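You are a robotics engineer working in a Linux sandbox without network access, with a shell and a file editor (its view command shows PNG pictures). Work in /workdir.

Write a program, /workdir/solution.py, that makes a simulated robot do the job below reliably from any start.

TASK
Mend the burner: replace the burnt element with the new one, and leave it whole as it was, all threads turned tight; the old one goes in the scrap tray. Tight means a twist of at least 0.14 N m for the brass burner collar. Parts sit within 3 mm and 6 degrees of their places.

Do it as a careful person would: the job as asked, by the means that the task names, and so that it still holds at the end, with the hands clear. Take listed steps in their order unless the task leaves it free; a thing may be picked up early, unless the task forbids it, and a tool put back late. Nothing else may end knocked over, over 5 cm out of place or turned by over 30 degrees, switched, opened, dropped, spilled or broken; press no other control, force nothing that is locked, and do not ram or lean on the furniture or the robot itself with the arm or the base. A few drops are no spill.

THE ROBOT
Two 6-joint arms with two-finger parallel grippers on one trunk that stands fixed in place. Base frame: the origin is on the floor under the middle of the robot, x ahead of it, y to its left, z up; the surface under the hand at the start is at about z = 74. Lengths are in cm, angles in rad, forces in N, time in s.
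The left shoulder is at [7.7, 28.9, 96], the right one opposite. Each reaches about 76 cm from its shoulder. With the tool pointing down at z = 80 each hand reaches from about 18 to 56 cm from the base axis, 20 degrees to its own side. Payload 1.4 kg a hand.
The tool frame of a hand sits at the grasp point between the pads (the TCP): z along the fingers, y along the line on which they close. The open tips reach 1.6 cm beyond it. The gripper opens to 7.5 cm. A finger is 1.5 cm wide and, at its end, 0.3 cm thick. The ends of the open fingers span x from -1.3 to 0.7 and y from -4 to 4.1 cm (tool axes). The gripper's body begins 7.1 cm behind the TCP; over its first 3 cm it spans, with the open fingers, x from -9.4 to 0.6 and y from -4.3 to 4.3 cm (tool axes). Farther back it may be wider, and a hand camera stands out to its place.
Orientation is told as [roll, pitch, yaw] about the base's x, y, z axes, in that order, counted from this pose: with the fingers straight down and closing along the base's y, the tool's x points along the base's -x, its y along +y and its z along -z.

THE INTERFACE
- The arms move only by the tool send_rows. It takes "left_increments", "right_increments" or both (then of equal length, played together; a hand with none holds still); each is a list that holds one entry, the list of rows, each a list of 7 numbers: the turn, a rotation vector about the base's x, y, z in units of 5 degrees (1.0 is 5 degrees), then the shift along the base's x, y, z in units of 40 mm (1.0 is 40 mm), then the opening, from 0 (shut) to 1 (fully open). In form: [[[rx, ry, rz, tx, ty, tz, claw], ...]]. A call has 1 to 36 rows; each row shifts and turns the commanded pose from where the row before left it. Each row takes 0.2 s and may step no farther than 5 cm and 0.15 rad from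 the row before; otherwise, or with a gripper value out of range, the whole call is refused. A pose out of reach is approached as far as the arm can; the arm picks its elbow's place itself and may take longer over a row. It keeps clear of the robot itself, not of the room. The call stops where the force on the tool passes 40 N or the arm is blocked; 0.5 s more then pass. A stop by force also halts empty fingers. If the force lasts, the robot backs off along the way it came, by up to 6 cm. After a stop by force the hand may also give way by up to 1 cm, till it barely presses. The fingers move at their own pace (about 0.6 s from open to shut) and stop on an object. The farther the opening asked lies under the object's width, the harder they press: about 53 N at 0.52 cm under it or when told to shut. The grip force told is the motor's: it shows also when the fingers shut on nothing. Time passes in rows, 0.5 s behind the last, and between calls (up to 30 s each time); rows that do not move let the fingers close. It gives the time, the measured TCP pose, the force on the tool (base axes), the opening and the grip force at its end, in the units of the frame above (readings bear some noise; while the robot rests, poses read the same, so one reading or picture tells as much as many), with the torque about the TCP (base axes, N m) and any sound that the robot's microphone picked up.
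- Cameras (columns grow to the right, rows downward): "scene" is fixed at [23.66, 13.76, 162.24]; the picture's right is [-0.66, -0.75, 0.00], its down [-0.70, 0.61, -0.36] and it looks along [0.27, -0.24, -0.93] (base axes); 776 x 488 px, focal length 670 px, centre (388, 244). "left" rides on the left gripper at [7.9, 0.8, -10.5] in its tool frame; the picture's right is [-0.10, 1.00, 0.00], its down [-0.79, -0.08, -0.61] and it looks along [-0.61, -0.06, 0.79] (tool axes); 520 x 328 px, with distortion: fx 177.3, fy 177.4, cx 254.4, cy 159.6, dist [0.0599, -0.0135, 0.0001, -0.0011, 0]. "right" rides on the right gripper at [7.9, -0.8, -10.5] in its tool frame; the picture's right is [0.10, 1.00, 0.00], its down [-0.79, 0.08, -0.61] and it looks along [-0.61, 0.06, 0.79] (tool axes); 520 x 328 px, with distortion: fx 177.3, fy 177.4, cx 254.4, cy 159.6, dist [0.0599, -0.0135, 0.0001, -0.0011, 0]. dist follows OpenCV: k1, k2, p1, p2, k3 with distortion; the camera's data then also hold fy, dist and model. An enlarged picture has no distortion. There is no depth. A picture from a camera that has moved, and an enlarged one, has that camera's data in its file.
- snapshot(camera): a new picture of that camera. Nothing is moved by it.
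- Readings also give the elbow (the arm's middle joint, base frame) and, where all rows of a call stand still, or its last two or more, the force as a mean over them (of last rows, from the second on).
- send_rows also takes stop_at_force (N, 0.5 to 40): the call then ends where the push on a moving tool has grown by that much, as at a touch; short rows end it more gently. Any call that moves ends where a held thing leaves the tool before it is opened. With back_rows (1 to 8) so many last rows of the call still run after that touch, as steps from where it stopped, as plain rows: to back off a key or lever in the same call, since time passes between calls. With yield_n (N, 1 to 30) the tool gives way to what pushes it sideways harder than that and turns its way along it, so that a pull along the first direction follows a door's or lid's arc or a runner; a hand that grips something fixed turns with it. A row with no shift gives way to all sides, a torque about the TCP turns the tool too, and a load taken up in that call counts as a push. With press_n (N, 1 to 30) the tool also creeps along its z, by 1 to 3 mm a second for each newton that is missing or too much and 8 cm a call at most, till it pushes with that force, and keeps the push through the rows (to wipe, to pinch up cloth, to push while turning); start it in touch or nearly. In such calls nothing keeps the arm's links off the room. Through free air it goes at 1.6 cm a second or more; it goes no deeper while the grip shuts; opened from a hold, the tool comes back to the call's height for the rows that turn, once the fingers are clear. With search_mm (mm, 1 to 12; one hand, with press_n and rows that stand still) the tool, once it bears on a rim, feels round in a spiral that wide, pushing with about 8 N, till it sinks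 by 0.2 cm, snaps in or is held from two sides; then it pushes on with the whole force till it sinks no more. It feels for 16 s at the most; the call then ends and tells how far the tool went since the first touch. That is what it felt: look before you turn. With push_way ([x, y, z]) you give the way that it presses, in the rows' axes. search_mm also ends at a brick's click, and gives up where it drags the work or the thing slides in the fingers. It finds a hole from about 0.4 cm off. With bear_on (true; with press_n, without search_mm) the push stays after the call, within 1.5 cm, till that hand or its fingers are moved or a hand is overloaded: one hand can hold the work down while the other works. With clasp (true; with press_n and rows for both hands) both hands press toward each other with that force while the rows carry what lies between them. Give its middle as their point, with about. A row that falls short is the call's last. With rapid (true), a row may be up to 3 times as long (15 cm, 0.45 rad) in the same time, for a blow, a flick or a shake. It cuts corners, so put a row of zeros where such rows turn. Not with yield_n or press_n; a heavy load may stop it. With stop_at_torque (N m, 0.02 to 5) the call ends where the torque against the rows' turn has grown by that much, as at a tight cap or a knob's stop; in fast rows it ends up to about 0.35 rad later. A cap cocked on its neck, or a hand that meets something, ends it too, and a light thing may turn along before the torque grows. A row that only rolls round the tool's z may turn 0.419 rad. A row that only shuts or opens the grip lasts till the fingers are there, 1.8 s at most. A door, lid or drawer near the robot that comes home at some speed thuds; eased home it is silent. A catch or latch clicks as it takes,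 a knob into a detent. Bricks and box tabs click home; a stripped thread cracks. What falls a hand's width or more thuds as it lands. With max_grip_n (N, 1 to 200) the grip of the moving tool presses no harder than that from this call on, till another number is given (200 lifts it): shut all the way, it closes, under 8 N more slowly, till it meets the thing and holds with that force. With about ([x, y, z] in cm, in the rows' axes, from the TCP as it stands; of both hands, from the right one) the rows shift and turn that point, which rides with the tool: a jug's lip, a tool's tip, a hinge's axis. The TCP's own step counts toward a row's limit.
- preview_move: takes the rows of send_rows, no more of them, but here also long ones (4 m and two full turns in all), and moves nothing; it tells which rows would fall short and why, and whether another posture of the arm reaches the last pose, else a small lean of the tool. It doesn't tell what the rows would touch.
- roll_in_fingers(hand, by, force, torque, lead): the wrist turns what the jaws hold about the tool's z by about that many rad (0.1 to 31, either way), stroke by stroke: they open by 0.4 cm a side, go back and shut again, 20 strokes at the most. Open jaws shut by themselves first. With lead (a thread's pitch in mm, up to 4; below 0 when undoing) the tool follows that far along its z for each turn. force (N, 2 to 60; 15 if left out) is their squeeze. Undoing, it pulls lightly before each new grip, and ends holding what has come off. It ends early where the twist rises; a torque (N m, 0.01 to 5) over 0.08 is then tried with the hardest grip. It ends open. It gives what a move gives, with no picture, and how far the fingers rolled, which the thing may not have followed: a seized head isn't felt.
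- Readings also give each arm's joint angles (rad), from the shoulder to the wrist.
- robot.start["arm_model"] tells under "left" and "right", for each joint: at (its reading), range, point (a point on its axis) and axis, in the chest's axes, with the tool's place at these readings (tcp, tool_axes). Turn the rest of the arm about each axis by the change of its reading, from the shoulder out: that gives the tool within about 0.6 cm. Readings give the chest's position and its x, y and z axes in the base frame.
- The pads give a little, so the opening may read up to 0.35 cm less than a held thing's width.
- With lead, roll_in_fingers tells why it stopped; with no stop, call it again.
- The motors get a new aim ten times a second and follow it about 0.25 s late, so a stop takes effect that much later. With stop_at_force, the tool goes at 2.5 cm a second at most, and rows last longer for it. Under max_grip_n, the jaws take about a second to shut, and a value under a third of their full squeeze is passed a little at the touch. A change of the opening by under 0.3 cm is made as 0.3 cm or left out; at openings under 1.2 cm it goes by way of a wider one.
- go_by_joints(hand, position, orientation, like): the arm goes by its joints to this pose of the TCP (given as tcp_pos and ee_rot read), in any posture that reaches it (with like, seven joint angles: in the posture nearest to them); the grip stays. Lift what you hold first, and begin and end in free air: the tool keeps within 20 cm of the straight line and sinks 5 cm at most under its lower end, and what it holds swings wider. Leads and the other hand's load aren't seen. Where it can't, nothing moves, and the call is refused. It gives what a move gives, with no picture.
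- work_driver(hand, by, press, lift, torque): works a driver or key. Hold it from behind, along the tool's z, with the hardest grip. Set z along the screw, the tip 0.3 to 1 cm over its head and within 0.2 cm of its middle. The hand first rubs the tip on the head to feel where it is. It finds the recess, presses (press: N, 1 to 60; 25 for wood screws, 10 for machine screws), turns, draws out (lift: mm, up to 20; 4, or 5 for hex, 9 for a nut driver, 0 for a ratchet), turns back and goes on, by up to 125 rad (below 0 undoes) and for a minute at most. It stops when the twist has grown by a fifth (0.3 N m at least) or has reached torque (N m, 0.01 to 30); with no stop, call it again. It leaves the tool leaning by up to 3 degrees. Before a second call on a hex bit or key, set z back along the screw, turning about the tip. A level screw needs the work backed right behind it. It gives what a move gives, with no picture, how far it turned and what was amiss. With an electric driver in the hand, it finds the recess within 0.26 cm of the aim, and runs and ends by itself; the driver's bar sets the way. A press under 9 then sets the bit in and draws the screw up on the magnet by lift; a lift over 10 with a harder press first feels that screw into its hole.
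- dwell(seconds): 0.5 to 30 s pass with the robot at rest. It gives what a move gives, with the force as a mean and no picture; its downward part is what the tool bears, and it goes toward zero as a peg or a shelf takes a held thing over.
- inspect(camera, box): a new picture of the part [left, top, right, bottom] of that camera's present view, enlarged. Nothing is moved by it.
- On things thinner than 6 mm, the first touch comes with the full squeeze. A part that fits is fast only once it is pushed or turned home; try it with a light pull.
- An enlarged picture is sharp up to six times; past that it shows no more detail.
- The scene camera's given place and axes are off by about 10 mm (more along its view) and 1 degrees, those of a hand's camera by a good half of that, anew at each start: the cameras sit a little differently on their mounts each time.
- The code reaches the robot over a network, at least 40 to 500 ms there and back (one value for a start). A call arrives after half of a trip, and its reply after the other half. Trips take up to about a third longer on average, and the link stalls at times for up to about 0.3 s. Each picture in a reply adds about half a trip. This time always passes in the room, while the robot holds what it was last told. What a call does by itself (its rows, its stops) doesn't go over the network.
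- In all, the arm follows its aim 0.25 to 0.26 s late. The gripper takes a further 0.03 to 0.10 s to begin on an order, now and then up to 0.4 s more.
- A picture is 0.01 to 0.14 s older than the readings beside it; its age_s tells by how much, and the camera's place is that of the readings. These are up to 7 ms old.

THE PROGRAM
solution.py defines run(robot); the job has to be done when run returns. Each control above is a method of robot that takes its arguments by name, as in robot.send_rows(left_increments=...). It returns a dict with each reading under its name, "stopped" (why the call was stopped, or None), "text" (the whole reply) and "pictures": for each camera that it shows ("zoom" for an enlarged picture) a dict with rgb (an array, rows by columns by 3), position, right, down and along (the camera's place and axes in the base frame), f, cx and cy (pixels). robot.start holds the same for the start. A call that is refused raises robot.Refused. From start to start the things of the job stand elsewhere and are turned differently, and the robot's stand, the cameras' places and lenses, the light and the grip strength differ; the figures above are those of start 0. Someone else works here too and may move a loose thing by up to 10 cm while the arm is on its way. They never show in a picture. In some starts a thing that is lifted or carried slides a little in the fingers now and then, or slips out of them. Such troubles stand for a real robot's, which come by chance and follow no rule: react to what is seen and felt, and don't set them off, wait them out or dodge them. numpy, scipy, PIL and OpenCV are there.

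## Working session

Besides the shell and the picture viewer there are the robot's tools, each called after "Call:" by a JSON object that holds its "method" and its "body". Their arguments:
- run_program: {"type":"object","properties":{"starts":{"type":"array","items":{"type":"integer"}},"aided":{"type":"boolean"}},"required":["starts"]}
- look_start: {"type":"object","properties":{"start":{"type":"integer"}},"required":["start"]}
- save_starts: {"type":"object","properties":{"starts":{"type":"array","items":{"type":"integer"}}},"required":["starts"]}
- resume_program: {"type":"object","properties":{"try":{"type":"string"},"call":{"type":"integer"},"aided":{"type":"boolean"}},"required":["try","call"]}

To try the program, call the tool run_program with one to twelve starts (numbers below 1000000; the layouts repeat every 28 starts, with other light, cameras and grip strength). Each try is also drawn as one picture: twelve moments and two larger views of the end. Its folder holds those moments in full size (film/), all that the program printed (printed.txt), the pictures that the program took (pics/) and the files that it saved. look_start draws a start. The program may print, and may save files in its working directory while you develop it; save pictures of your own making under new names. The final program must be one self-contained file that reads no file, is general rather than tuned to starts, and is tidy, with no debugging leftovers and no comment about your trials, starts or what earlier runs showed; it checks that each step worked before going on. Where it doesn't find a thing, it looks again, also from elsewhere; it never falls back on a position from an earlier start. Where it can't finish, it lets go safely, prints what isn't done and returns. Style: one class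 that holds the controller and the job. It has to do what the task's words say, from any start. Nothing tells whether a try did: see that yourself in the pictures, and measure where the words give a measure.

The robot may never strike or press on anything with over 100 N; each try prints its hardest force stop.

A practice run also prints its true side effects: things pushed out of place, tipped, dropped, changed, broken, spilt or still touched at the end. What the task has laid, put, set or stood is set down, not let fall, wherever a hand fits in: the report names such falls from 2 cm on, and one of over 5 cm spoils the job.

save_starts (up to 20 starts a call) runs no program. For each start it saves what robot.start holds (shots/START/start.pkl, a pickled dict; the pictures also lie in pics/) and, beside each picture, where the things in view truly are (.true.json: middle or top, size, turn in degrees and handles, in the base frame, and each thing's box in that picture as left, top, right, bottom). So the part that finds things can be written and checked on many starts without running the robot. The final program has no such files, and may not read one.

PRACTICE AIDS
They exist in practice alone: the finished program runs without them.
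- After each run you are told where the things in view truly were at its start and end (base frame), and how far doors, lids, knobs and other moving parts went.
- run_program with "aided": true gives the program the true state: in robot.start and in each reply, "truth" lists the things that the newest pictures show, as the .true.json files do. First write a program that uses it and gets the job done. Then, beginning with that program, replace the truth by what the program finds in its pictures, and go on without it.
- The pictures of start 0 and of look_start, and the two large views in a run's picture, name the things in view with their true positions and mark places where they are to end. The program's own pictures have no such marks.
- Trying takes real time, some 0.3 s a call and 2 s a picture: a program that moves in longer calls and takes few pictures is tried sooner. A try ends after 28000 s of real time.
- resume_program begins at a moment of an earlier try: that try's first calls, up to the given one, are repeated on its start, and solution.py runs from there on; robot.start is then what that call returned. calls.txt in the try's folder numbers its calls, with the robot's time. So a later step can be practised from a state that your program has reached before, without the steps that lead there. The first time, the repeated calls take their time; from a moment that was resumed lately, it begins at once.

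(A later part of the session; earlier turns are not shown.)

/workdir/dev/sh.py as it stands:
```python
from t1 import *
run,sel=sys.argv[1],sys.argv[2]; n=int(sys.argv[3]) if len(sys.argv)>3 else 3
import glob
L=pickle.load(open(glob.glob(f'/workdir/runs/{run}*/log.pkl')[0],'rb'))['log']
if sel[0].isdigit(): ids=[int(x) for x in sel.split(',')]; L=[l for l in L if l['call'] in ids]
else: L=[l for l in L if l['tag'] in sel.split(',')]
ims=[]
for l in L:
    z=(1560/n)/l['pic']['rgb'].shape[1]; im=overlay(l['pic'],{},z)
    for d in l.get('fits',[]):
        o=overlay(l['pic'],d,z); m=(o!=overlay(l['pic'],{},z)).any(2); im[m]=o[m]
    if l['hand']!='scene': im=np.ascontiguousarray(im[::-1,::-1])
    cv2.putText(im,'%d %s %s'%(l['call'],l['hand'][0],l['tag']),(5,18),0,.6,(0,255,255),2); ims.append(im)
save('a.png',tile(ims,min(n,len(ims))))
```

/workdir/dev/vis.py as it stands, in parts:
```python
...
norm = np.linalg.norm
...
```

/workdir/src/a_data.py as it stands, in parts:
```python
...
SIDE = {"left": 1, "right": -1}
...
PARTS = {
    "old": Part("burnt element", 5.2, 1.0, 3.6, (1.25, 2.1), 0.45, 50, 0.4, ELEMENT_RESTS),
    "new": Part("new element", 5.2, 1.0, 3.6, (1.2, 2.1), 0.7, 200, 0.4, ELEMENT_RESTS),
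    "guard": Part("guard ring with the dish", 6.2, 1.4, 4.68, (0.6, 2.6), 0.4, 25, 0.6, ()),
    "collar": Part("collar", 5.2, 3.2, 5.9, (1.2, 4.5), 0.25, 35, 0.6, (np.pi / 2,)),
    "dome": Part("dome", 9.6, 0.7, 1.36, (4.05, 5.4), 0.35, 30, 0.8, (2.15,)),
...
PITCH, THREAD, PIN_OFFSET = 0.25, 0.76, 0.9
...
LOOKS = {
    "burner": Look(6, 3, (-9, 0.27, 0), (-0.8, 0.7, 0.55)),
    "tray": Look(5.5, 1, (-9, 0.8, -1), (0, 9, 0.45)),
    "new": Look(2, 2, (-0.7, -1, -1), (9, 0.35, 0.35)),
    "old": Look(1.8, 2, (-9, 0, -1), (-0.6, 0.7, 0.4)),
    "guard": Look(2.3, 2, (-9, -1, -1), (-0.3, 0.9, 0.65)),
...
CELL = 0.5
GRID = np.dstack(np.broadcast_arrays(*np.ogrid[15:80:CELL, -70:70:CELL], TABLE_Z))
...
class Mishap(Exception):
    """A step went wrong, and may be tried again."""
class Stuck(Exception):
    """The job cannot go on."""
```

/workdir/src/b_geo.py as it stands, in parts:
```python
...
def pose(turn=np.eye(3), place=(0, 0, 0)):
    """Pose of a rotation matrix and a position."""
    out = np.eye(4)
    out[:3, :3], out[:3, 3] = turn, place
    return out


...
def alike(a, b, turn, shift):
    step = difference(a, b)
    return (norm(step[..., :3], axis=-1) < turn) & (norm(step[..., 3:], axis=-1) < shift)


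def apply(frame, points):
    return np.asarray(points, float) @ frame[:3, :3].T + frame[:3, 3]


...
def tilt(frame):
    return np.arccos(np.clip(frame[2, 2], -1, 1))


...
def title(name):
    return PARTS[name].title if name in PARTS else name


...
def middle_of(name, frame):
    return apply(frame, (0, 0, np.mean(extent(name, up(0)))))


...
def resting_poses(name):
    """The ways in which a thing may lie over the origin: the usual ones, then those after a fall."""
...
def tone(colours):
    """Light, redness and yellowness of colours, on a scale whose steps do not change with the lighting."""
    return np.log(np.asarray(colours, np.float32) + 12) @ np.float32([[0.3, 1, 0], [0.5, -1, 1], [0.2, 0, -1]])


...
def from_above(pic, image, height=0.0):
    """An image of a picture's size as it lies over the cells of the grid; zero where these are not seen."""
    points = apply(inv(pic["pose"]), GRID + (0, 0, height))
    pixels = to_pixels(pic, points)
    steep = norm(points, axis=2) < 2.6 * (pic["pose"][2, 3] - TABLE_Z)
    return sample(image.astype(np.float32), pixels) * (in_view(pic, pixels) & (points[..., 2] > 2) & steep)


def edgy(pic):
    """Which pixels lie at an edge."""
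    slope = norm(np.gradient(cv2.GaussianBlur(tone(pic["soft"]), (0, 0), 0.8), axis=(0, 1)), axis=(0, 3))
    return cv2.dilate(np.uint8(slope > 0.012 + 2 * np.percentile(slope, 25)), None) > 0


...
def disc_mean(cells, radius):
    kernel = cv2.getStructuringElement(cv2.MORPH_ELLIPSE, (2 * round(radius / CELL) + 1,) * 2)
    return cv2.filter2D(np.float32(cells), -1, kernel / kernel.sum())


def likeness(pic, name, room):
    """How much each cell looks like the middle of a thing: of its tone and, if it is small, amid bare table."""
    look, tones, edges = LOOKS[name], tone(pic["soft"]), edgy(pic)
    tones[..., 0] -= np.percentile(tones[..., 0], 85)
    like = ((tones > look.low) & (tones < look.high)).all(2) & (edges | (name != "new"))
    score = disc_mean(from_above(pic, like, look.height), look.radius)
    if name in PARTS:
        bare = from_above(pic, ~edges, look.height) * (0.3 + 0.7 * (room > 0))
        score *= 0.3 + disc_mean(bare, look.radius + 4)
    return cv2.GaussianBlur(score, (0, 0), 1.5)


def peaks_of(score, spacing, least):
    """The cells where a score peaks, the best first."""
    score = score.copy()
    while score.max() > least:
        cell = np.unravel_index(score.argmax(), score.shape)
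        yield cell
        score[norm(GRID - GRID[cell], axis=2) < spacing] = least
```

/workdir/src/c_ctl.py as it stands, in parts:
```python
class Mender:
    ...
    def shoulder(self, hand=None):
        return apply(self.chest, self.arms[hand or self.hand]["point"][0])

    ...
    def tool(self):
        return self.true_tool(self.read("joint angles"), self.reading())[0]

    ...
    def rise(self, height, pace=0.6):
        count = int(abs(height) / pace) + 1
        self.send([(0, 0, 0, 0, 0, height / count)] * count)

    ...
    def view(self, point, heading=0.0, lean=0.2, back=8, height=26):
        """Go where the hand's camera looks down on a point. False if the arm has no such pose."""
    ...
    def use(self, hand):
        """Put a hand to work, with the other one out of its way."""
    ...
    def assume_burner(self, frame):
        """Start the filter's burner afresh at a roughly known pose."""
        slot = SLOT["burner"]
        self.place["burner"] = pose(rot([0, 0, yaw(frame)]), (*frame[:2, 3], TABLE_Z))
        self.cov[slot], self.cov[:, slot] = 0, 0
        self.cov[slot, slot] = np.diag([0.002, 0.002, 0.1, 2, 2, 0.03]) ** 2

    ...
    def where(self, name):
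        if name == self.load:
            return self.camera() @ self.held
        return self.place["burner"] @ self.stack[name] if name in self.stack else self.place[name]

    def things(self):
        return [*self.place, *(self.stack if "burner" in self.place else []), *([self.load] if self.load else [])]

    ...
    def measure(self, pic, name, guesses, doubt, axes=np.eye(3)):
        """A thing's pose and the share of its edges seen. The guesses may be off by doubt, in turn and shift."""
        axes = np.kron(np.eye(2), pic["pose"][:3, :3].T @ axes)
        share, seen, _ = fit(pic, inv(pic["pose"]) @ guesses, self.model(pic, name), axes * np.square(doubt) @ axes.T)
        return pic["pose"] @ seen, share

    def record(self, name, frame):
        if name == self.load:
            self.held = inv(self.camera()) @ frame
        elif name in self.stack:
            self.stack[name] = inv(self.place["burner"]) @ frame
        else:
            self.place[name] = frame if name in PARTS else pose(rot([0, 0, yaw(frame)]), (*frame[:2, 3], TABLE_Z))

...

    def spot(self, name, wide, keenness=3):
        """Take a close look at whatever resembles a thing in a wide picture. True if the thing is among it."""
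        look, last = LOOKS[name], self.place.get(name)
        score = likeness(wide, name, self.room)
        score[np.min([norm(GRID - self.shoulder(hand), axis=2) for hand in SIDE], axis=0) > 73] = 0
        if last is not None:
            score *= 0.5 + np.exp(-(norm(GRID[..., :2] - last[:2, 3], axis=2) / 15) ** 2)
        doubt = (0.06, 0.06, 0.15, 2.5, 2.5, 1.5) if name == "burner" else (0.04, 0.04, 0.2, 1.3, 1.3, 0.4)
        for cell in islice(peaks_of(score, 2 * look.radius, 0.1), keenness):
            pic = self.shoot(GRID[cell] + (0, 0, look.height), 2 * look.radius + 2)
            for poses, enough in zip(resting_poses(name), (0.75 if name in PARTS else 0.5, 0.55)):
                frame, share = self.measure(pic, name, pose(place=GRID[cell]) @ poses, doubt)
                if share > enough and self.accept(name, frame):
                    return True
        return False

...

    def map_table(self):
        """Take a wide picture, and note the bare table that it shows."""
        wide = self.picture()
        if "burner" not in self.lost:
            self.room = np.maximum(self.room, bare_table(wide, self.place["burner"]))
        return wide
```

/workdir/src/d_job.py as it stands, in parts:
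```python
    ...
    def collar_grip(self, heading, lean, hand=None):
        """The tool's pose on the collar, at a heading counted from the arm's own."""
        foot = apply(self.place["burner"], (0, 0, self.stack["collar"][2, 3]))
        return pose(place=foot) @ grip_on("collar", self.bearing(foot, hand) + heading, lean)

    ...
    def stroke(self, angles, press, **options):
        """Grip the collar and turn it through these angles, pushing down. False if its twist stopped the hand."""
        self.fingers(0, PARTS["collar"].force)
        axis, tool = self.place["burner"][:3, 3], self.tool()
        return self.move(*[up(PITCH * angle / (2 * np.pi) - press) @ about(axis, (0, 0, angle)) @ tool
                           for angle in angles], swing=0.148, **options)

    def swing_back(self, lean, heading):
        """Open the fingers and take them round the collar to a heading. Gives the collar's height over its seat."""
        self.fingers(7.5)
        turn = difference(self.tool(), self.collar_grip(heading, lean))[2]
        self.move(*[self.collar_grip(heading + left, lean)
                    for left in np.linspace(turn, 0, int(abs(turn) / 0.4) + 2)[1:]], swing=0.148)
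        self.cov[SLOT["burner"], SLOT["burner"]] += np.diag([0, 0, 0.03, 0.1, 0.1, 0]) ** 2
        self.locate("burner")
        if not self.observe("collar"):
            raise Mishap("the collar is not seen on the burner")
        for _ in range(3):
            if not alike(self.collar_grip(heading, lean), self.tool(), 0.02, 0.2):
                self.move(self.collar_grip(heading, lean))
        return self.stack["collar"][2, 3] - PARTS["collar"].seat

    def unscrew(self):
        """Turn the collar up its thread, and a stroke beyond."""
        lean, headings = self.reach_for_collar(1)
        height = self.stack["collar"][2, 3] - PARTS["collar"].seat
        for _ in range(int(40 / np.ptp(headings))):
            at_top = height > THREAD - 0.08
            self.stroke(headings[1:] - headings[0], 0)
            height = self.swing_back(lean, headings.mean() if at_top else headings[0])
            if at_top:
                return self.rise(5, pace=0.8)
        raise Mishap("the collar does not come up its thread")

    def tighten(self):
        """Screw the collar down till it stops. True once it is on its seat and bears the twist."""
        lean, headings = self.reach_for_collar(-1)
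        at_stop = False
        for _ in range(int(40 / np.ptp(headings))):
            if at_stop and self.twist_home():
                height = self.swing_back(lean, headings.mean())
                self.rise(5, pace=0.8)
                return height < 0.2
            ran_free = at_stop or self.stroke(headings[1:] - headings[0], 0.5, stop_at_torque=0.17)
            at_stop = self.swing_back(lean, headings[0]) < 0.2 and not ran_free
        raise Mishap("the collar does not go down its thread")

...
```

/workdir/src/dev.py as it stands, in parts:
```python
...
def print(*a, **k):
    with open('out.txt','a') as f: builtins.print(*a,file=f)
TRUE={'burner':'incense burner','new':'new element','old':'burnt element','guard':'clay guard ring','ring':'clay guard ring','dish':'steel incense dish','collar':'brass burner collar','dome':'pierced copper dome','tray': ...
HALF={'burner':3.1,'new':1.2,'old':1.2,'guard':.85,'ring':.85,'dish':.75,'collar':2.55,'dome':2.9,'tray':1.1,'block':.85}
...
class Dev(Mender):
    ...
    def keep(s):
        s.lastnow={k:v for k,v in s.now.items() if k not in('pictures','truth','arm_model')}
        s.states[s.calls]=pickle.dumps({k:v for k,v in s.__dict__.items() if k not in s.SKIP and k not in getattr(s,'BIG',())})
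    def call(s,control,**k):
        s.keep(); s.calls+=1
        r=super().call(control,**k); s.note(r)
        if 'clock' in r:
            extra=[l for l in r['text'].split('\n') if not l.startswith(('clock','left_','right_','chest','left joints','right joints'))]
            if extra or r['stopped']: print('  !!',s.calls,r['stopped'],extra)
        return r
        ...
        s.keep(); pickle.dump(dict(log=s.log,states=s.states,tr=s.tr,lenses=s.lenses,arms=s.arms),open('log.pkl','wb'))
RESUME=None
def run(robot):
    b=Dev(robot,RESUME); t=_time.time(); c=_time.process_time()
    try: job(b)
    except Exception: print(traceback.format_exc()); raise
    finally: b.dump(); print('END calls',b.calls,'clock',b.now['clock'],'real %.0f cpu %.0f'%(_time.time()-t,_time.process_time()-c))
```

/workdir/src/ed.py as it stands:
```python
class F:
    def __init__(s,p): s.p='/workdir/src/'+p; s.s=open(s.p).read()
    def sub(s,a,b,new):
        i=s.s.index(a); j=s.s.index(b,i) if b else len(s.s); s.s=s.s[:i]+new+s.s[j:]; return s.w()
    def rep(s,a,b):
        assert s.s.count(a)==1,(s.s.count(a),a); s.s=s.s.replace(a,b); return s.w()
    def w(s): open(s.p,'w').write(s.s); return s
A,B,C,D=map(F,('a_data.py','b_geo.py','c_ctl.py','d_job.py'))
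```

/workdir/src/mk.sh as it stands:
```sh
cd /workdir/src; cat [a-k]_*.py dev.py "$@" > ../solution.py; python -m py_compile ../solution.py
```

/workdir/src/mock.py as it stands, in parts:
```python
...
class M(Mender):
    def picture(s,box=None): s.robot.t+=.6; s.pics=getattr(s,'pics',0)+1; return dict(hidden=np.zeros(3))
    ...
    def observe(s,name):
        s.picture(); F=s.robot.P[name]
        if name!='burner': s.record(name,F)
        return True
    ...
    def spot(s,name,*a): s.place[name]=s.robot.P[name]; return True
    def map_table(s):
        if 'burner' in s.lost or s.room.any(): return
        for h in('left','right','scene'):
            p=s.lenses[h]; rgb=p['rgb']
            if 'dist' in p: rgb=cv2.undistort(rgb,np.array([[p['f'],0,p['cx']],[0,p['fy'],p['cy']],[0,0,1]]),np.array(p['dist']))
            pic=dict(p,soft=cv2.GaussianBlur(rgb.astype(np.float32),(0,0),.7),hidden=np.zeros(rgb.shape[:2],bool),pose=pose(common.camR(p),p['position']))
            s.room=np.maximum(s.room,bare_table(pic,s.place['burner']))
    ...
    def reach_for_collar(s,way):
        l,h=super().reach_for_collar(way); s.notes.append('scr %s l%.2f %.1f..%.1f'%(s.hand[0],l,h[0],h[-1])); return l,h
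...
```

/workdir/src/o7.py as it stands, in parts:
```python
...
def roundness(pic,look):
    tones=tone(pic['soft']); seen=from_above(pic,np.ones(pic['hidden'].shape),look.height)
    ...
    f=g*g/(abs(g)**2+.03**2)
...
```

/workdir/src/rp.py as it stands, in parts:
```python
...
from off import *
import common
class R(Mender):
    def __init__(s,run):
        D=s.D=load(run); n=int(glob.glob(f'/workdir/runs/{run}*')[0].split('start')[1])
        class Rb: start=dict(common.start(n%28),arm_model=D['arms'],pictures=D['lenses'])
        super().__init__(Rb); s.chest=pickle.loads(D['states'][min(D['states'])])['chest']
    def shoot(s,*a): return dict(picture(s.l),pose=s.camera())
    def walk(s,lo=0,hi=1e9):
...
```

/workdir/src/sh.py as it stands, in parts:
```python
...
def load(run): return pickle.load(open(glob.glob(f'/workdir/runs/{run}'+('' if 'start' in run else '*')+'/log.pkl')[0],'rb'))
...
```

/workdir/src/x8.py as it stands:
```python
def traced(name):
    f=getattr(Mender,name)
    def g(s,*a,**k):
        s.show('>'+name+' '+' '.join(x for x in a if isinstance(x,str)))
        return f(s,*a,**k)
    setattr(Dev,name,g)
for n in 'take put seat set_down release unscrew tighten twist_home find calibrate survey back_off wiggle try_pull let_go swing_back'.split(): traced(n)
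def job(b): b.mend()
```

```bash
cd /workdir/src; python - <<'E'
from ed import *
B.sub("def likeness(pic, name, room):","def peaks_of(",'''def roundness(light, seen, radius):
    """How much the edges near each cell run in circles round it."""
    dx, dy = np.gradient(light) * cv2.erode(seen, None)
    edges = (dx + 1j * dy) ** 2 / (dx * dx + dy * dy + 0.03 ** 2)
    x, y = np.mgrid[-7:8, -7:8] * CELL
    rings = np.exp(2j * np.arctan2(y, x)) * (np.hypot(x, y) > 0.7) * (np.hypot(x, y) < radius + 0.4)
    votes = cv2.filter2D(edges.real, -1, rings.real) + cv2.filter2D(edges.imag, -1, rings.imag)
    return cv2.dilate(np.maximum(votes, 0), None) / abs(rings).sum()


def likeness(pic, name, room):
    """How much each cell looks like the middle of a thing: of its tone and, for a part, round and amid bare table."""
    look, tones, edges = LOOKS[name], tone(pic["soft"]), edgy(pic)
    tones[..., 0] -= np.percentile(tones[..., 0], 85)
    like = ((tones > look.low) & (tones < look.high)).all(2) & (edges | (name != "new"))
    like, plain, light, seen = (from_above(pic, image, look.height)
                                for image in (like, ~edges, tones[..., 0], np.ones_like(like)))
    score = disc_mean(like, look.radius)
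    if name not in PARTS:
        return cv2.GaussianBlur(score, (0, 0), 1.5)
    amid = disc_mean(plain * (0.3 + 0.7 * (room > 0)), look.radius + 4) / (disc_mean(seen, look.radius + 4) + 0.1)
    return score * (0.3 + amid) * (0.02 + roundness(light, seen, look.radius))


''')
C.sub("    def spot(self, name, wide","    def map_table(self):",'''    def spot(self, name, wide, keenness=4):
        """Take a close look at whatever resembles a thing in a wide picture. True if the thing is among it."""
        look, last = LOOKS[name], self.place.get(name)
        score = likeness(wide, name, self.room)
        score[np.min([norm(GRID - self.shoulder(hand), axis=2) for hand in SIDE], axis=0) > 73] = 0
        if last is not None:
            score *= 0.3 + np.exp(-(norm(GRID[..., :2] - last[:2, 3], axis=2) / 15) ** 2)
        doubt = (0.06, 0.06, 0.15, 2.5, 2.5, 1.5) if name == "burner" else (0.04, 0.04, 0.2, 1.5, 1.5, 0.4)
        best, most = None, 0.5
        for cell in islice(peaks_of(score, 2 * look.radius, 0.01), keenness):
            pic = self.shoot(GRID[cell] + (0, 0, look.height), 2 * look.radius + 2)
            for poses in resting_poses(name):
                frame, share = self.measure(pic, name, pose(place=GRID[cell]) @ poses, doubt)
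                if share > most and not self.is_another(name, frame):
                    best, most = frame, share
                if most > 0.72:
                    return self.accept(name, best, sure=tilt(best) < 0.2)
        return best is not None and self.accept(name, best, sure=False)

    def is_another(self, name, frame):
        """Whether another part is known to be where this one seems to be."""
        return any(norm(middle_of(name, frame) - middle_of(other, self.where(other))) < 1.5
                   for other in self.things() if name in PARTS and other in PARTS and other not in self.lost)

    def accept(self, name, frame, sure):
        """Note a thing as found. Unless that is sure, it also has to show from another side."""
        if name == "burner":
            self.assume_burner(frame)
            return self.observe(name)
        before = self.place.pop(name, None)
        self.record(name, frame)
        if sure or self.view(frame[:3, 3], -0.5, 0.4, 3, 16) and self.observe(name):
            return True
        del self.place[name]
        if before is not None:
            self.place[name] = before
        return False

    def find(self, name):
        """Look for a lost thing: round its last place, then from elsewhere, with either hand, and more keenly."""
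        hands = [self.hand] if self.load else sorted(SIDE, key=lambda hand: hand != self.hand)
        last = [self.place[name][:2, 3]] if name in self.place else []
        rounds = [(4, [(39, 16), (37, 38), (52, 30), (39, -4)]), (10, [(50, 10), (32, 26), (46, 46), (32, 0)])]
        for (keenness, points), hand in product(rounds, hands):
            self.use(hand)
            for point in [*last, *np.multiply(points, (1, SIDE[hand]))]:
                if self.view(point, height=16 if self.load else 26) and self.spot(name, self.map_table(), keenness):
                    return self.lost.remove(name)
        raise Stuck(f"the {title(name)} is nowhere to be seen")

''')
D.rep('''            if not alike(self.collar_grip(heading, lean), self.tool(), 0.02, 0.2):''','''            if not alike(self.collar_grip(heading, lean), self.tool(), 0.035, 0.35):''')
D.sub("    def unscrew(self):","    def tighten(self):",'''    def unscrew(self):
        """Turn the collar up its thread and a third of a turn beyond, at first holding the burner down by it."""
        lean, headings = self.reach_for_collar(1)
        height, beyond = self.stack["collar"][2, 3] - PARTS["collar"].seat, 0
        for _ in range(int(32 / np.ptp(headings))):
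            self.stroke(headings[1:] - headings[0], 0.8 * (height < 0.05))
            beyond += np.ptp(headings) * (height > THREAD - 0.06)
            height = self.swing_back(lean, headings.mean() if beyond > 2.1 else headings[0])
            if beyond > 2.1:
                return self.rise(5, pace=0.8)
        raise Mishap("the collar does not come up its thread")

''')
d=F('dev.py')
d.rep("        s.keep(); s.calls+=1\n","        s.keep(); s.calls+=1\n        if s.calls>LIMIT: raise SystemError('too many calls')\n")
d.rep("RESUME=None\n","RESUME=None; LIMIT=620\n")
d.rep("    except Exception: print(traceback.format_exc()); raise","    except Exception: print(traceback.format_exc()[-1500:])")
E
sed -i 's/ swing_back//' x8.py
cat > r2.py <<'E'
from rp import *
# refit logged observations with the current code
for run in sys.argv[2:]:
  L=load(run)['log']
  for l in L:
    n=l.get('name')
    if n in sys.argv[1].split(',') :
        b=R(run); list(b.walk(l['call']-1,l['call']-1)); b.l=l; b.sh=[]
        m=b.measure
        def mm(*a,**k): r=m(*a,**k); b.sh.append(round(r[1],2)); return r
        b.measure=mm
        ok=b.observe(n); o=l['truth'].get(TRUE[n]); print(l['call'],n,ok,b.sh,o and (apply(b.where(n),(0,0,HALF[n]))-o['centre']).round(2))
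E
sed -i 's/D=s.D=load(run)/D=s.D=cload(run)/; s/^import common/import common,functools\ncload=functools.cache(load)/' rp.py; python r2.py tray,new,old 023_start3;  OMP_NUM_THREADS=1 python mock.py 16; sh mk.sh x8.py
```

```text
491 old True [0.89] [ 1.2   0.03 -0.02]
494 old True [0.83] [1.13 0.4  0.02]
495 tray True [0.88] [1.29 0.65 0.  ]
502 old True [0.78] [1.   0.5  0.05]
503 tray True [0.83] [1.13 0.73 0.  ]
509 old True [0.81] [1.04 0.57 0.12]
512 new False [0.08] [11.13 78.11 -0.3 ]
537 new True [0.89] [ 0.81 -0.54  0.07]
539 new True [0.77] [ 0.8  -0.65 -0.05]
543 new True [0.85] [ 0.76 -0.63  0.03]
545 new True [0.82] [ 1.05 -0.05  0.02]
549 new True [0.84] [ 1.04 -0.08 -0.03]
552 new True [0.82] [ 1.08 -0.02  0.02]
555 new True [0.79] [ 1.04 -0.12 -0.07]
558 new True [0.79] [ 1.07 -0.2   0.02]
561 new True [0.82] [ 1.09 -0.19 -0.  ]
566 new True [0.76] [ 1.11 -0.24 -0.03]
570 new True [0.88] [ 1.1  -0.27 -0.03]
The burner is mended.
16 t645 calls 229 pics 141 cpu 7 {} dome>r (29,-2) l0.35 h-0.0 | scr r l0.25 0.0..1.6 | collar>r (26,7) l0.25 h0.2 | guard>r (36,-43) l0.40 h-0.0 | old>r t l0.33 h-0.0 | new>r b l0.58 h0.4
```

Call:
{"method": "run_program", "body": {"starts": [1,8,37,14], "aided": true}}

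```text
start 1: the program ran to its end; ended at 720 s after 391 calls; force stops 0; side effects: none; picture: runs/024_start1/film.png
truly, at the start (base frame, cm): incense burner middle [47.4, -7.9, 77.1], turned -116.0 degrees; new element middle [50.8, -38.4, 75.2], turned -29.0 degrees; pierced copper dome middle [47.4, -7.9, 86.5], turned -116.0 degrees; brass burner collar middle [47.4, -7.9, 81.7], turned -116.0 degrees; scrap tray top [37.3, 8.0, 74.4], turned -90.0 degrees; scrap tray middle [37.3, 8.0, 75.1], turned -90.0 degrees; spares block middle [37.3, -36.5, 74.8], turned -90.0 degrees; kohl pencil box middle [45.3, 27.5, 74.8], turned -93.0 degrees; pink mailer right inner wall middle [33.1, 35.1, 74.1], turned to 0.0 degrees (shut 90.0, open 0.0); leaflet middle [68.3, -11.8, 87.3], turned -92.0 degrees; pink mailer right wall top middle [33.1, 38.5, 74.1], turned to 0.0 degrees (shut 90.0, open 0.0); nose pin box middle [52.5, 30.0, 74.9], turned -86.0 degrees; pink mailer right outer wall middle [33.1, 42.0, 74.1], turned to -0.0 degrees (shut 90.0, open 0.0); pink mailer right front ear middle [24.4, 43.0, 74.1], turned to -0.0 degrees (shut 90.0, open 0.0)
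truly, at the end (base frame, cm): incense burner middle [47.4, -8.2, 77.1], turned -113.0 degrees; new element middle [47.4, -8.3, 80.4], turned 67.0 degrees; pierced copper dome middle [47.5, -8.1, 86.5], turned -113.0 degrees; brass burner collar middle [47.4, -8.2, 81.7], turned -21.0 degrees; burnt element middle [37.7, 8.4, 75.6], turned -91.0 degrees; scrap tray top [37.3, 8.0, 74.4], turned -90.0 degrees; spares block middle [37.3, -36.5, 74.8], turned -90.0 degrees; pink mailer right inner wall middle [33.1, 35.1, 74.1], turned to 0.0 degrees (shut 90.0, open 0.0); pink mailer right wall top middle [33.1, 38.5, 74.1], turned to 0.0 degrees (shut 90.0, open 0.0); pink mailer right outer wall middle [33.1, 42.0, 74.1], turned to -0.0 degrees (shut 90.0, open 0.0); pink mailer right front ear middle [24.4, 43.0, 74.1], turned to -0.0 degrees (shut 90.0, open 0.0); pink mailer right back ear middle [41.8, 43.0, 74.1], turned to 0.0 degrees (shut 90.0, open 0.0); kohl pencil box middle [45.3, 27.5, 74.8], turned -93.0 degrees; nose pin box middle [52.5, 30.0, 74.9], turned -86.0 degrees; pink mailer middle [33.1, 55.0, 74.1], turned -90.0 degrees; pink mailer right lid wing middle [50.6, 44.0, 74.1], turned to 0.0 degrees (shut 90.0, open 0.0)
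truly, parts that move: pink mailer right inner wall turns from 90 (shut) to 0 (open) degrees: 0 at the start, 0 to 0 on the way, 0 at the end; pink mailer right wall top turns from 90 (shut) to 0 (open) degrees: 0 at the start, 0 to 0 on the way, 0 at the end; pink mailer right outer wall turns from 90 (shut) to 0 (open) degrees: -0 at the start, -0 to -0 on the way, -0 at the end; pink mailer right front ear turns from 90 (shut) to 0 (open) degrees: -0 at the start, -0 to -0 on the way, -0 at the end; pink mailer right back ear turns from 90 (shut) to 0 (open) degrees: 0 at the start, 0 to 0 on the way, 0 at the end; pink mailer right lid wing turns from 90 (shut) to 0 (open) degrees: 0 at the start, 0 to 0 on the way, 0 at the end; pink mailer front wall turns from 90 (shut) to 0 (open) degrees: 0 at the start, 0 to 0 on the way, 0 at the end

start 8: the program ran to its end; ended at 304 s after 185 calls; force stops 0; side effects: ib guard is still touched; picture: runs/024_start8/film.png
truly, at the start (base frame, cm): incense burner middle [47.6, -9.1, 77.1], turned -83.0 degrees; new element middle [65.1, -28.7, 75.2], turned -127.0 degrees; pierced copper dome middle [47.6, -9.1, 86.5], turned -83.0 degrees; brass burner collar middle [47.6, -9.1, 81.7], turned -83.0 degrees; scrap tray top [41.9, 10.8, 74.4], turned -45.0 degrees; scrap tray middle [41.9, 10.8, 75.1], turned -45.0 degrees; pink mailer right inner wall middle [19.8, 27.0, 74.1], turned to 0.0 degrees (shut 90.0, open 0.0); kohl pencil box middle [33.8, 30.3, 74.8], turned -48.0 degrees; pink mailer right wall top middle [17.4, 29.4, 74.1], turned to 0.0 degrees (shut 90.0, open 0.0); pink mailer right outer wall middle [14.9, 31.9, 74.1], turned to -0.0 degrees (shut 90.0, open 0.0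); nose pin box middle [37.1, 37.1, 74.9], turned -41.0 degrees; pink mailer right back ear middle [20.3, 38.7, 74.1], turned to 0.0 degrees (shut 90.0, open 0.0)
truly, at the end (base frame, cm): incense burner middle [47.6, -9.1, 77.1], turned -83.0 degrees; new element middle [65.1, -28.7, 75.2], turned -127.0 degrees; clay guard ring middle [25.7, 14.5, 77.8], turned -133.0 degrees; steel incense dish middle [43.8, 0.4, 74.7], turned 114.0 degrees; pierced copper dome middle [52.7, -20.4, 76.9], turned -88.0 degrees; brass burner collar middle [35.6, -1.8, 76.5], turned 64.0 degrees; burnt element middle [47.6, -9.2, 80.4], turned -83.0 degrees; scrap tray top [41.9, 10.9, 74.4], turned -45.0 degrees; pink mailer right inner wall middle [19.8, 27.0, 74.1], turned to 0.0 degrees (shut 90.0, open 0.0); scrap tray middle [41.9, 10.9, 75.1], turned -45.0 degrees; pink mailer right wall top middle [17.4, 29.4, 74.1], turned to 0.0 degrees (shut 90.0, open 0.0); kohl pencil box middle [33.8, 30.3, 74.8], turned -48.0 degrees; pink mailer right outer wall middle [14.9, 31.9, 74.1], turned to -0.0 degrees (shut 90.0, open 0.0); pink mailer right back ear middle [20.3, 38.7, 74.1], turned to 0.0 degrees (shut 90.0, open 0.0); nose pin box middle [37.1, 37.1, 74.9], turned -41.0 degrees; pink mailer right lid wing middle [25.9, 45.6, 74.1], turned to 0.0 degrees (shut 90.0, open 0.0)
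truly, parts that move: pink mailer right inner wall turns from 90 (shut) to 0 (open) degrees: 0 at the start, 0 to 0 on the way, 0 at the end; pink mailer right wall top turns from 90 (shut) to 0 (open) degrees: 0 at the start, 0 to 0 on the way, 0 at the end; pink mailer right outer wall turns from 90 (shut) to 0 (open) degrees: -0 at the start, -0 to -0 on the way, -0 at the end; pink mailer right back ear turns from 90 (shut) to 0 (open) degrees: 0 at the start, 0 to 0 on the way, 0 at the end; pink mailer right lid wing turns from 90 (shut) to 0 (open) degrees: 0 at the start, 0 to 0 on the way, 0 at the end; pink mailer lid turns from 90 (shut) to 0 (open) degrees: -0 at the start, -0 to -0 on the way, -0 at the end; pink mailer back wall turns from 90 (shut) to 0 (open) degrees: -0 at the start, -0 to -0 on the way, -0 at the end; pink mailer tuck flap turns from 90 (shut) to 0 (open) degrees: -0 at the start, -0 to -0 on the way, -0 at the end

start 37: the program ran to its end; ended at 798 s after 515 calls; force stops 0; side effects: ib scrap was pushed out of place; picture: runs/024_start37/film.png
truly, at the start (base frame, cm): incense burner middle [46.4, 6.3, 77.1], turned -167.0 degrees; new element middle [49.4, -7.7, 75.2], turned -139.0 degrees; pierced copper dome middle [46.4, 6.3, 86.5], turned -167.0 degrees; brass burner collar middle [46.4, 6.3, 81.7], turned -167.0 degrees; scrap tray top [60.4, -4.8, 74.4], turned -55.0 degrees; spares block middle [35.9, -16.8, 74.8], turned -135.0 degrees; gold stone bangle middle [14.3, -33.7, 74.8], turned 45.0 degrees; red stone bangle middle [8.2, -27.6, 74.6], turned 45.0 degrees; white stone bangle middle [20.5, -39.9, 74.6], turned 45.0 degrees; velvet roll middle [26.6, -46.0, 78.6], turned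 45.0 degrees; scrap tray middle [60.4, -4.8, 75.1], turned -55.0 degrees; white stone bangle middle [8.1, -40.0, 74.6], turned 45.0 degrees; gold stone bangle middle [14.3, -46.1, 74.8], turned 45.0 degrees
truly, at the end (base frame, cm): incense burner middle [46.4, 6.3, 77.1], turned -168.0 degrees; new element middle [46.4, 6.3, 80.4], turned -168.0 degrees; pierced copper dome middle [46.5, 6.3, 86.5], turned -169.0 degrees; brass burner collar middle [46.4, 6.3, 81.7], turned 89.0 degrees; burnt element middle [53.6, -11.9, 75.6], turned 105.0 degrees; scrap tray top [52.7, -12.2, 74.4], turned -60.0 degrees; velvet roll middle [26.6, -46.0, 78.6], turned 45.0 degrees; white stone bangle middle [20.5, -39.9, 74.6], turned 45.0 degrees; spares block middle [35.9, -16.8, 74.8], turned -135.0 degrees; gold stone bangle middle [14.3, -33.7, 74.8], turned 45.0 degrees; brass knob middle [20.4, -52.3, 75.3], turned 45.0 degrees; gold stone bangle middle [14.3, -46.1, 74.8], turned 45.0 degrees; red stone bangle middle [8.2, -27.6, 74.6], turned 45.0 degrees; white stone bangle middle [8.1, -40.0, 74.6], turned 45.0 degrees; glass bangle pack middle [60.1, -51.6, 80.5], turned 145.0 degrees; scrap tray middle [52.7, -12.2, 75.1], turned -60.0 degrees
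truly, parts that move: pink mailer right inner wall turns from 90 (shut) to 0 (open) degrees: 0 at the start, 0 to 0 on the way, 0 at the end; pink mailer right wall top turns from 90 (shut) to 0 (open) degrees: 0 at the start, 0 to 0 on the way, 0 at the end; pink mailer right front ear turns from 90 (shut) to 0 (open) degrees: -0 at the start, -0 to -0 on the way, -0 at the end; pink mailer right outer wall turns from 90 (shut) to 0 (open) degrees: -0 at the start, -0 to -0 on the way, -0 at the end

start 14: the program ran to its end; ended at 352 s after 232 calls; force stops 0; side effects: none; picture: runs/024_start14/film.png
truly, at the start (base frame, cm): incense burner middle [46.6, -6.4, 77.1], turned -115.0 degrees; new element middle [35.6, -14.4, 75.2], turned 114.0 degrees; pierced copper dome middle [46.6, -6.4, 86.5], turned -115.0 degrees; brass burner collar middle [46.6, -6.4, 81.7], turned -115.0 degrees; scrap tray top [60.3, 7.6, 74.4], turned -135.0 degrees; spares block middle [28.8, -23.9, 74.8], turned -135.0 degrees; leaflet middle [59.4, -24.7, 87.3], turned -130.0 degrees; scrap tray middle [60.3, 7.6, 75.1], turned -135.0 degrees
truly, at the end (base frame, cm): incense burner middle [46.6, -6.5, 77.1], turned -114.0 degrees; new element middle [46.7, -6.5, 80.4], turned 66.0 degrees; clay guard ring middle [28.3, -5.2, 74.9], turned -75.0 degrees; steel incense dish middle [28.3, -5.3, 76.2], turned -75.0 degrees; pierced copper dome middle [36.4, 1.0, 76.9], turned -104.0 degrees; brass burner collar middle [43.2, 7.4, 76.5], turned 28.0 degrees; burnt element middle [60.2, 8.7, 75.6], turned -90.0 degrees; scrap tray top [60.3, 7.6, 74.4], turned -135.0 degrees; spares block middle [28.8, -23.9, 74.8], turned -135.0 degrees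; velvet roll middle [19.6, -53.1, 78.6], turned 45.0 degrees; leaflet middle [59.4, -24.7, 87.3], turned -130.0 degrees; glass bangle pack middle [53.0, -58.7, 80.5], turned 145.0 degrees; brass knob middle [13.4, -59.3, 75.3], turned 45.0 degrees; glass bangle pack middle [49.5, -66.5, 78.2], turned 95.0 degrees
truly, parts that move: pink mailer right inner wall turns from 90 (shut) to 0 (open) degrees: 0 at the start, 0 to 0 on the way, 0 at the end; pink mailer right wall top turns from 90 (shut) to 0 (open) degrees: 0 at the start, 0 to 0 on the way, 0 at the end; pink mailer right outer wall turns from 90 (shut) to 0 (open) degrees: -0 at the start, -0 to -0 on the way, -0 at the end; pink mailer right back ear turns from 90 (shut) to 0 (open) degrees: 0 at the start, 0 to 0 on the way, 0 at the end; pink mailer right front ear turns from 90 (shut) to 0 (open) degrees: -0 at the start, -0 to -0 on the way, -0 at the end
```

```bash
cd /workdir/runs; cat > /workdir/src/br.sh <<'E'
# brief of runs
cd /workdir/runs
for d in $1*; do echo "== $d"; grep -v "^   obs" $d/out.txt | awk '/^>/{ if ($1!=">set_down" && $1!=">release" && $1!=">try_pull" && $1!=">back_off" && $1!=">put") {s=$1; for(i=2;i<=4;i++){ s=s" "$i; if ($i ~ /^[0-9]+$/) break}; printf "%s ", s}; next} /the torque grew/{next} {print "\n  " substr($0,1,200)}' | grep -v '^$'; done
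E
cat > /workdir/src/lg.sh <<'E'
# log of a run between calls
awk -v a=$2 -v b=$3 '{c=""; for(i=2;i<=4;i++) if ($i ~ /^[0-9]+$/){c=$i;break}; if(c!="") cur=c+0; if(cur>=a && cur<=b) print}' /workdir/runs/$1*/out.txt | sed 's/^ *//; s/\[ */[/g; s/  */ /g; s/^obs //' | cut -c1-170
E
sh ../src/br.sh 024
```

```text
== 024_start1
>find burner 0 >find tray 5 >calibrate 5 >find new 23 >survey 26 >take dome table 30 >unscrew 45 >take collar table 110 >take guard table 129 >take old tray 150 >take new burner 169 >seat 185 >wiggle 198 >take guard burner 208 >seat 226 >take collar burner 244 
  Trying again: the collar is not where it was.
>find collar 249 >take collar burner 252 >seat 266 >tighten 282 >twist_home 351 >take dome burner 363 >seat 374 
  The burner is mended.
>let_go 388 
  END calls 391 clock 720.0 real 879 cpu 39
== 024_start14
>find burner 0 >find tray 6 >calibrate 6 >find new 26 >survey 29 >take dome table 33 >unscrew 50 >take collar table 110 >take guard table 128 >take old tray 153 >calibrate 154 >take new burner 192 >seat 208 >take guard burner 229 
  Giving up: no hand can bring the guard ring with the dish to the burner. Not done: put back the guard ring and the dish; put on the collar; tighten the collar; put on the dome.
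>let_go 229 
    !! 231 None ["left hand out of reach, approached as far as the arm can: row 10 (row 10: the arm can't take that pose from this posture; short by 0.6 cm and 0.0 rad)"]
  END calls 232 clock 352.4 real 453 cpu 30
== 024_start37
>find burner 0 >find tray 8 >calibrate 8 >find new 26 >survey 29 >take dome table 33 >unscrew 48 >calibrate 49 >take collar table 128 
  Trying again: the collar is not free yet.
>unscrew 138 >take collar table 151 >take guard table 170 >take old tray 187 >take old tray 209 
  Trying again: the tray is not where it was.
>find tray 223 >take new burner 236 
  Trying again: the new element is not where it was.
>find new 240 >take new burner 243 >seat 258 >wiggle 273 
  Trying again: the new element did not go home.
>seat 282 >wiggle 298 
  Trying again: the new element did not go home.
>take new burner 313 >seat 328 >take guard burner 342 >seat 353 >take collar burner 368 >seat 381 >tighten 406 >twist_home 473 >take dome burner 485 >seat 498 
  The burner is mended.
>let_go 512 
  END calls 515 clock 797.6 real 997 cpu 56
== 024_start8
>find burner 0 >find tray 8 >calibrate 8 >find new 26 >survey 29 >take dome table 33 >unscrew 51 >take collar table 112 
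  Trying again: the collar is not free yet.
>unscrew 122 >take collar table 138 >take guard table 157 
    !! 170 None ['right hand out of reach, approached as far as the arm can: row 4 (row 4: joint 4 at its end (1 is at the shoulder); short by 0.2 cm and 0.07 rad)']
    !! 171 None ['right hand out of reach, approached as far as the arm can: row 1 (row 1: joint 4 at its end (1 is at the shoulder); short by 0.2 cm and 0.105 rad)']
    !! 173 None ['right hand out of reach, approached as far as the arm can: row 2 (row 2: joint 4 at its end (1 is at the shoulder); short by 0.3 cm and 0.122 rad)']
    !! 174 None ['right hand out of reach, approached as far as the arm can: row 1 (row 1: joint 4 at its end (1 is at the shoulder); short by 0.2 cm and 0.105 rad)']
    !! 176 None ['right hand out of reach, approached as far as the arm can: row 1 (row 1: joint 4 at its end (1 is at the shoulder); short by 0.3 cm and 0.105 rad)']
  Trying again: something lies where the guard ring with the dish was to go.
    !! 179 None ['right hand out of reach, approached as far as the arm can: row 6 (row 6: joint 4 at its end (1 is at the shoulder); short by 0.6 cm and 0.0 rad)']
  Trying again: something lies where the guard ring with the dish was to go.
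  Giving up: no hand can bring the guard ring with the dish to the table. Not done: take out the guard ring and the dish; put the burnt element in the scrap tray; plug in the new element; put back the g
>let_go 185 
  END calls 185 clock 303.7 real 382 cpu 32
```

```bash
cd /workdir/src; sh lg.sh 024_start8 100 124; sh lg.sh 024_start8 157 185 | grep -v '!!'; python sh.py 024_start8 157-185 4
```

```text
103 burner 0.66 [48.1 -8.34 74. ] t0.1 y8 true [47.6, -9.1, 77.1] t0 y-83 err [0.5 0.76 0. ]
104 collar S 0.80 [48.08 -8.33 79.9 ] t0.6 y8 true [47.6, -9.1, 82.4] t0 y135 err [0.5 0.75 0.05]
109 burner 0.76 [48.13 -8.3 74. ] t0.1 y8 true [47.6, -9.1, 77.1] t0 y-83 err [0.53 0.8 0. ]
110 collar S 0.87 [48.14 -8.28 79.97] t0.3 y8 true [47.6, -9.1, 82.5] t0 y-92 err [0.55 0.82 0.01]
>take collar table 112 194.6 r [47.89 -8.5 87.68] F [0.0, -0.7, -0.5] M [0.02, -0.02, -0.01] op 7.51 0.2
114 burner 0.71 [48.12 -8.28 74. ] t0.1 y8 true [47.6, -9.1, 77.1] t0 y-83 err [0.52 0.82 0. ]
116 burner 0.75 [48.12 -8.27 74. ] t0.1 y8 true [47.6, -9.1, 77.1] t0 y-83 err [0.52 0.83 0. ]
118 burner 0.75 [48.13 -8.27 74. ] t0.1 y8 true [47.6, -9.1, 77.1] t0 y-83 err [0.53 0.83 0. ]
>try_pull 119 203.6 r [47.86 -8.37 82.75] F [2.08, 0.96, 0.62] M [-0.2, -0.02, 0.04] op 5.83 32.4
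Trying again: the collar is not free yet.
>back_off 120 205.1 r [47.84 -8.34 82.79] F [-1.5, -1.3, -4.9] M [-0.04, -0.12, 0.03] op 5.83 32.5
>unscrew 122 209.4 r [47.76 -8.4 89.31] F [0.0, 0.3, -1.5] M [0.0, 0.01, -0.02] op 7.51 0.0
124 burner 0.70 [48.12 -8.3 74. ] t0.1 y8 true [47.6, -9.1, 77.1] t0 y-83 err [0.52 0.8 0. ]
157 collar 0.81 [36.02 -0.9 74.17] t0.3 y30 true [35.6, -1.8, 76.5] t0 y64 err [0.41 0.89 0.22]
>take guard table 157 261.6 r [35.75 -1.18 82.05] F [0.4, -0.2, -0.9] M [0.01, 0.02, 0.0] op 7.51 0.1
159 burner 0.72 [48.15 -8.34 74. ] t0.1 y8 true [47.6, -9.1, 77.1] t0 y-83 err [0.55 0.76 0. ]
161 burner 0.74 [48.15 -8.36 74. ] t0.1 y8 true [47.6, -9.1, 77.1] t0 y-83 err [0.55 0.74 0. ]
163 burner 0.76 [48.15 -8.34 74. ] t0.1 y8 true [47.6, -9.1, 77.1] t0 y-83 err [0.55 0.76 0. ]
166 guard H 0.54 [48.74 -8.13 83.69] t50.2 y9 true [47.4, -9.3, 83.9] t1 y-83 err [0.77 0.85 0.34]
>put table 166 273.6 r [47.71 -8.64 85.03] F [0.8, -0.2, -1.4] M [0.01, 0.0, 0.02] op 4.61 20.7
169 guard H 0.58 [28.3 11.91 77.47] t16.7 y-45 true [27.7, 11.6, 77.7] t33 y-133 err [0.38 0.41 0.59]
172 guard H 0.55 [28.8 11.15 78.36] t16.9 y-25 true [28.2, 10.6, 78.5] t33 y-114 err [0.36 0.57 0.68]
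175 guard H 0.52 [28.75 10.76 78.16] t17.0 y-23 true [28.0, 10.2, 78.3] t33 y-111 err [0.5 0.56 0.68]
>set_down 175 287.6 r [28.53 10.82 79.75] F [3.1, 4.5, -0.6] M [-0.02, 0.04, -0.04] op 4.61 21.1
Trying again: something lies where the guard ring with the dish was to go.
>back_off 178 292.1 r [28.45 10.89 78.92] F [-1.0, -1.5, 0.3] M [0.0, 0.01, -0.01] op 4.61 20.9
>put table 179 294.0 r [28.26 10.69 81.16] F [0.0, -0.8, 0.3] M [0.04, 0.02, 0.01] op 4.61 20.3
182 guard H 0.59 [26.32 14.77 77.62] t17.0 y-44 true [25.9, 14.4, 77.8] t33 y-133 err [0.19 0.47 0.63]
>set_down 182 297.1 r [26.15 14.93 79.19] F [-4.8, -6.5, 0.1] M [0.02, -0.01, -0.02] op 4.61 20.8
Trying again: something lies where the guard ring with the dish was to go.
>back_off 184 301.4 r [26.18 15.29 77.36] F [-0.6, -2.0, 3.4] M [-0.1, -0.1, 0.02] op 4.61 21.0
>put table 185 303.7 r [26.07 15.01 79.26] F [0.3, 0.6, -1.1] M [0.06, 0.02, -0.01] op 4.61 21.2
Giving up: no hand can bring the guard ring with the dish to the table. Not done: take out the guard ring and the dish; put the burnt element in the scrap tray; plug in t
>let_go 185 303.7 r [26.07 15.01 79.26] F [0.3, 0.6, -1.1] M [0.06, 0.02, -0.01] op 4.61 21.2
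>put table 185 303.7 r [26.07 15.01 79.26] F [0.3, 0.6, -1.1] M [0.06, 0.02, -0.01] op 4.61 21.2
>put table 185 303.7 r [26.07 15.01 79.26] F [0.3, 0.6, -1.1] M [0.06, 0.02, -0.01] op 4.61 21.2
>put table 185 303.7 r [26.07 15.01 79.26] F [0.3, 0.6, -1.1] M [0.06, 0.02, -0.01] op 4.61 21.2
END calls 185 clock 303.7 real 382 cpu 32
```

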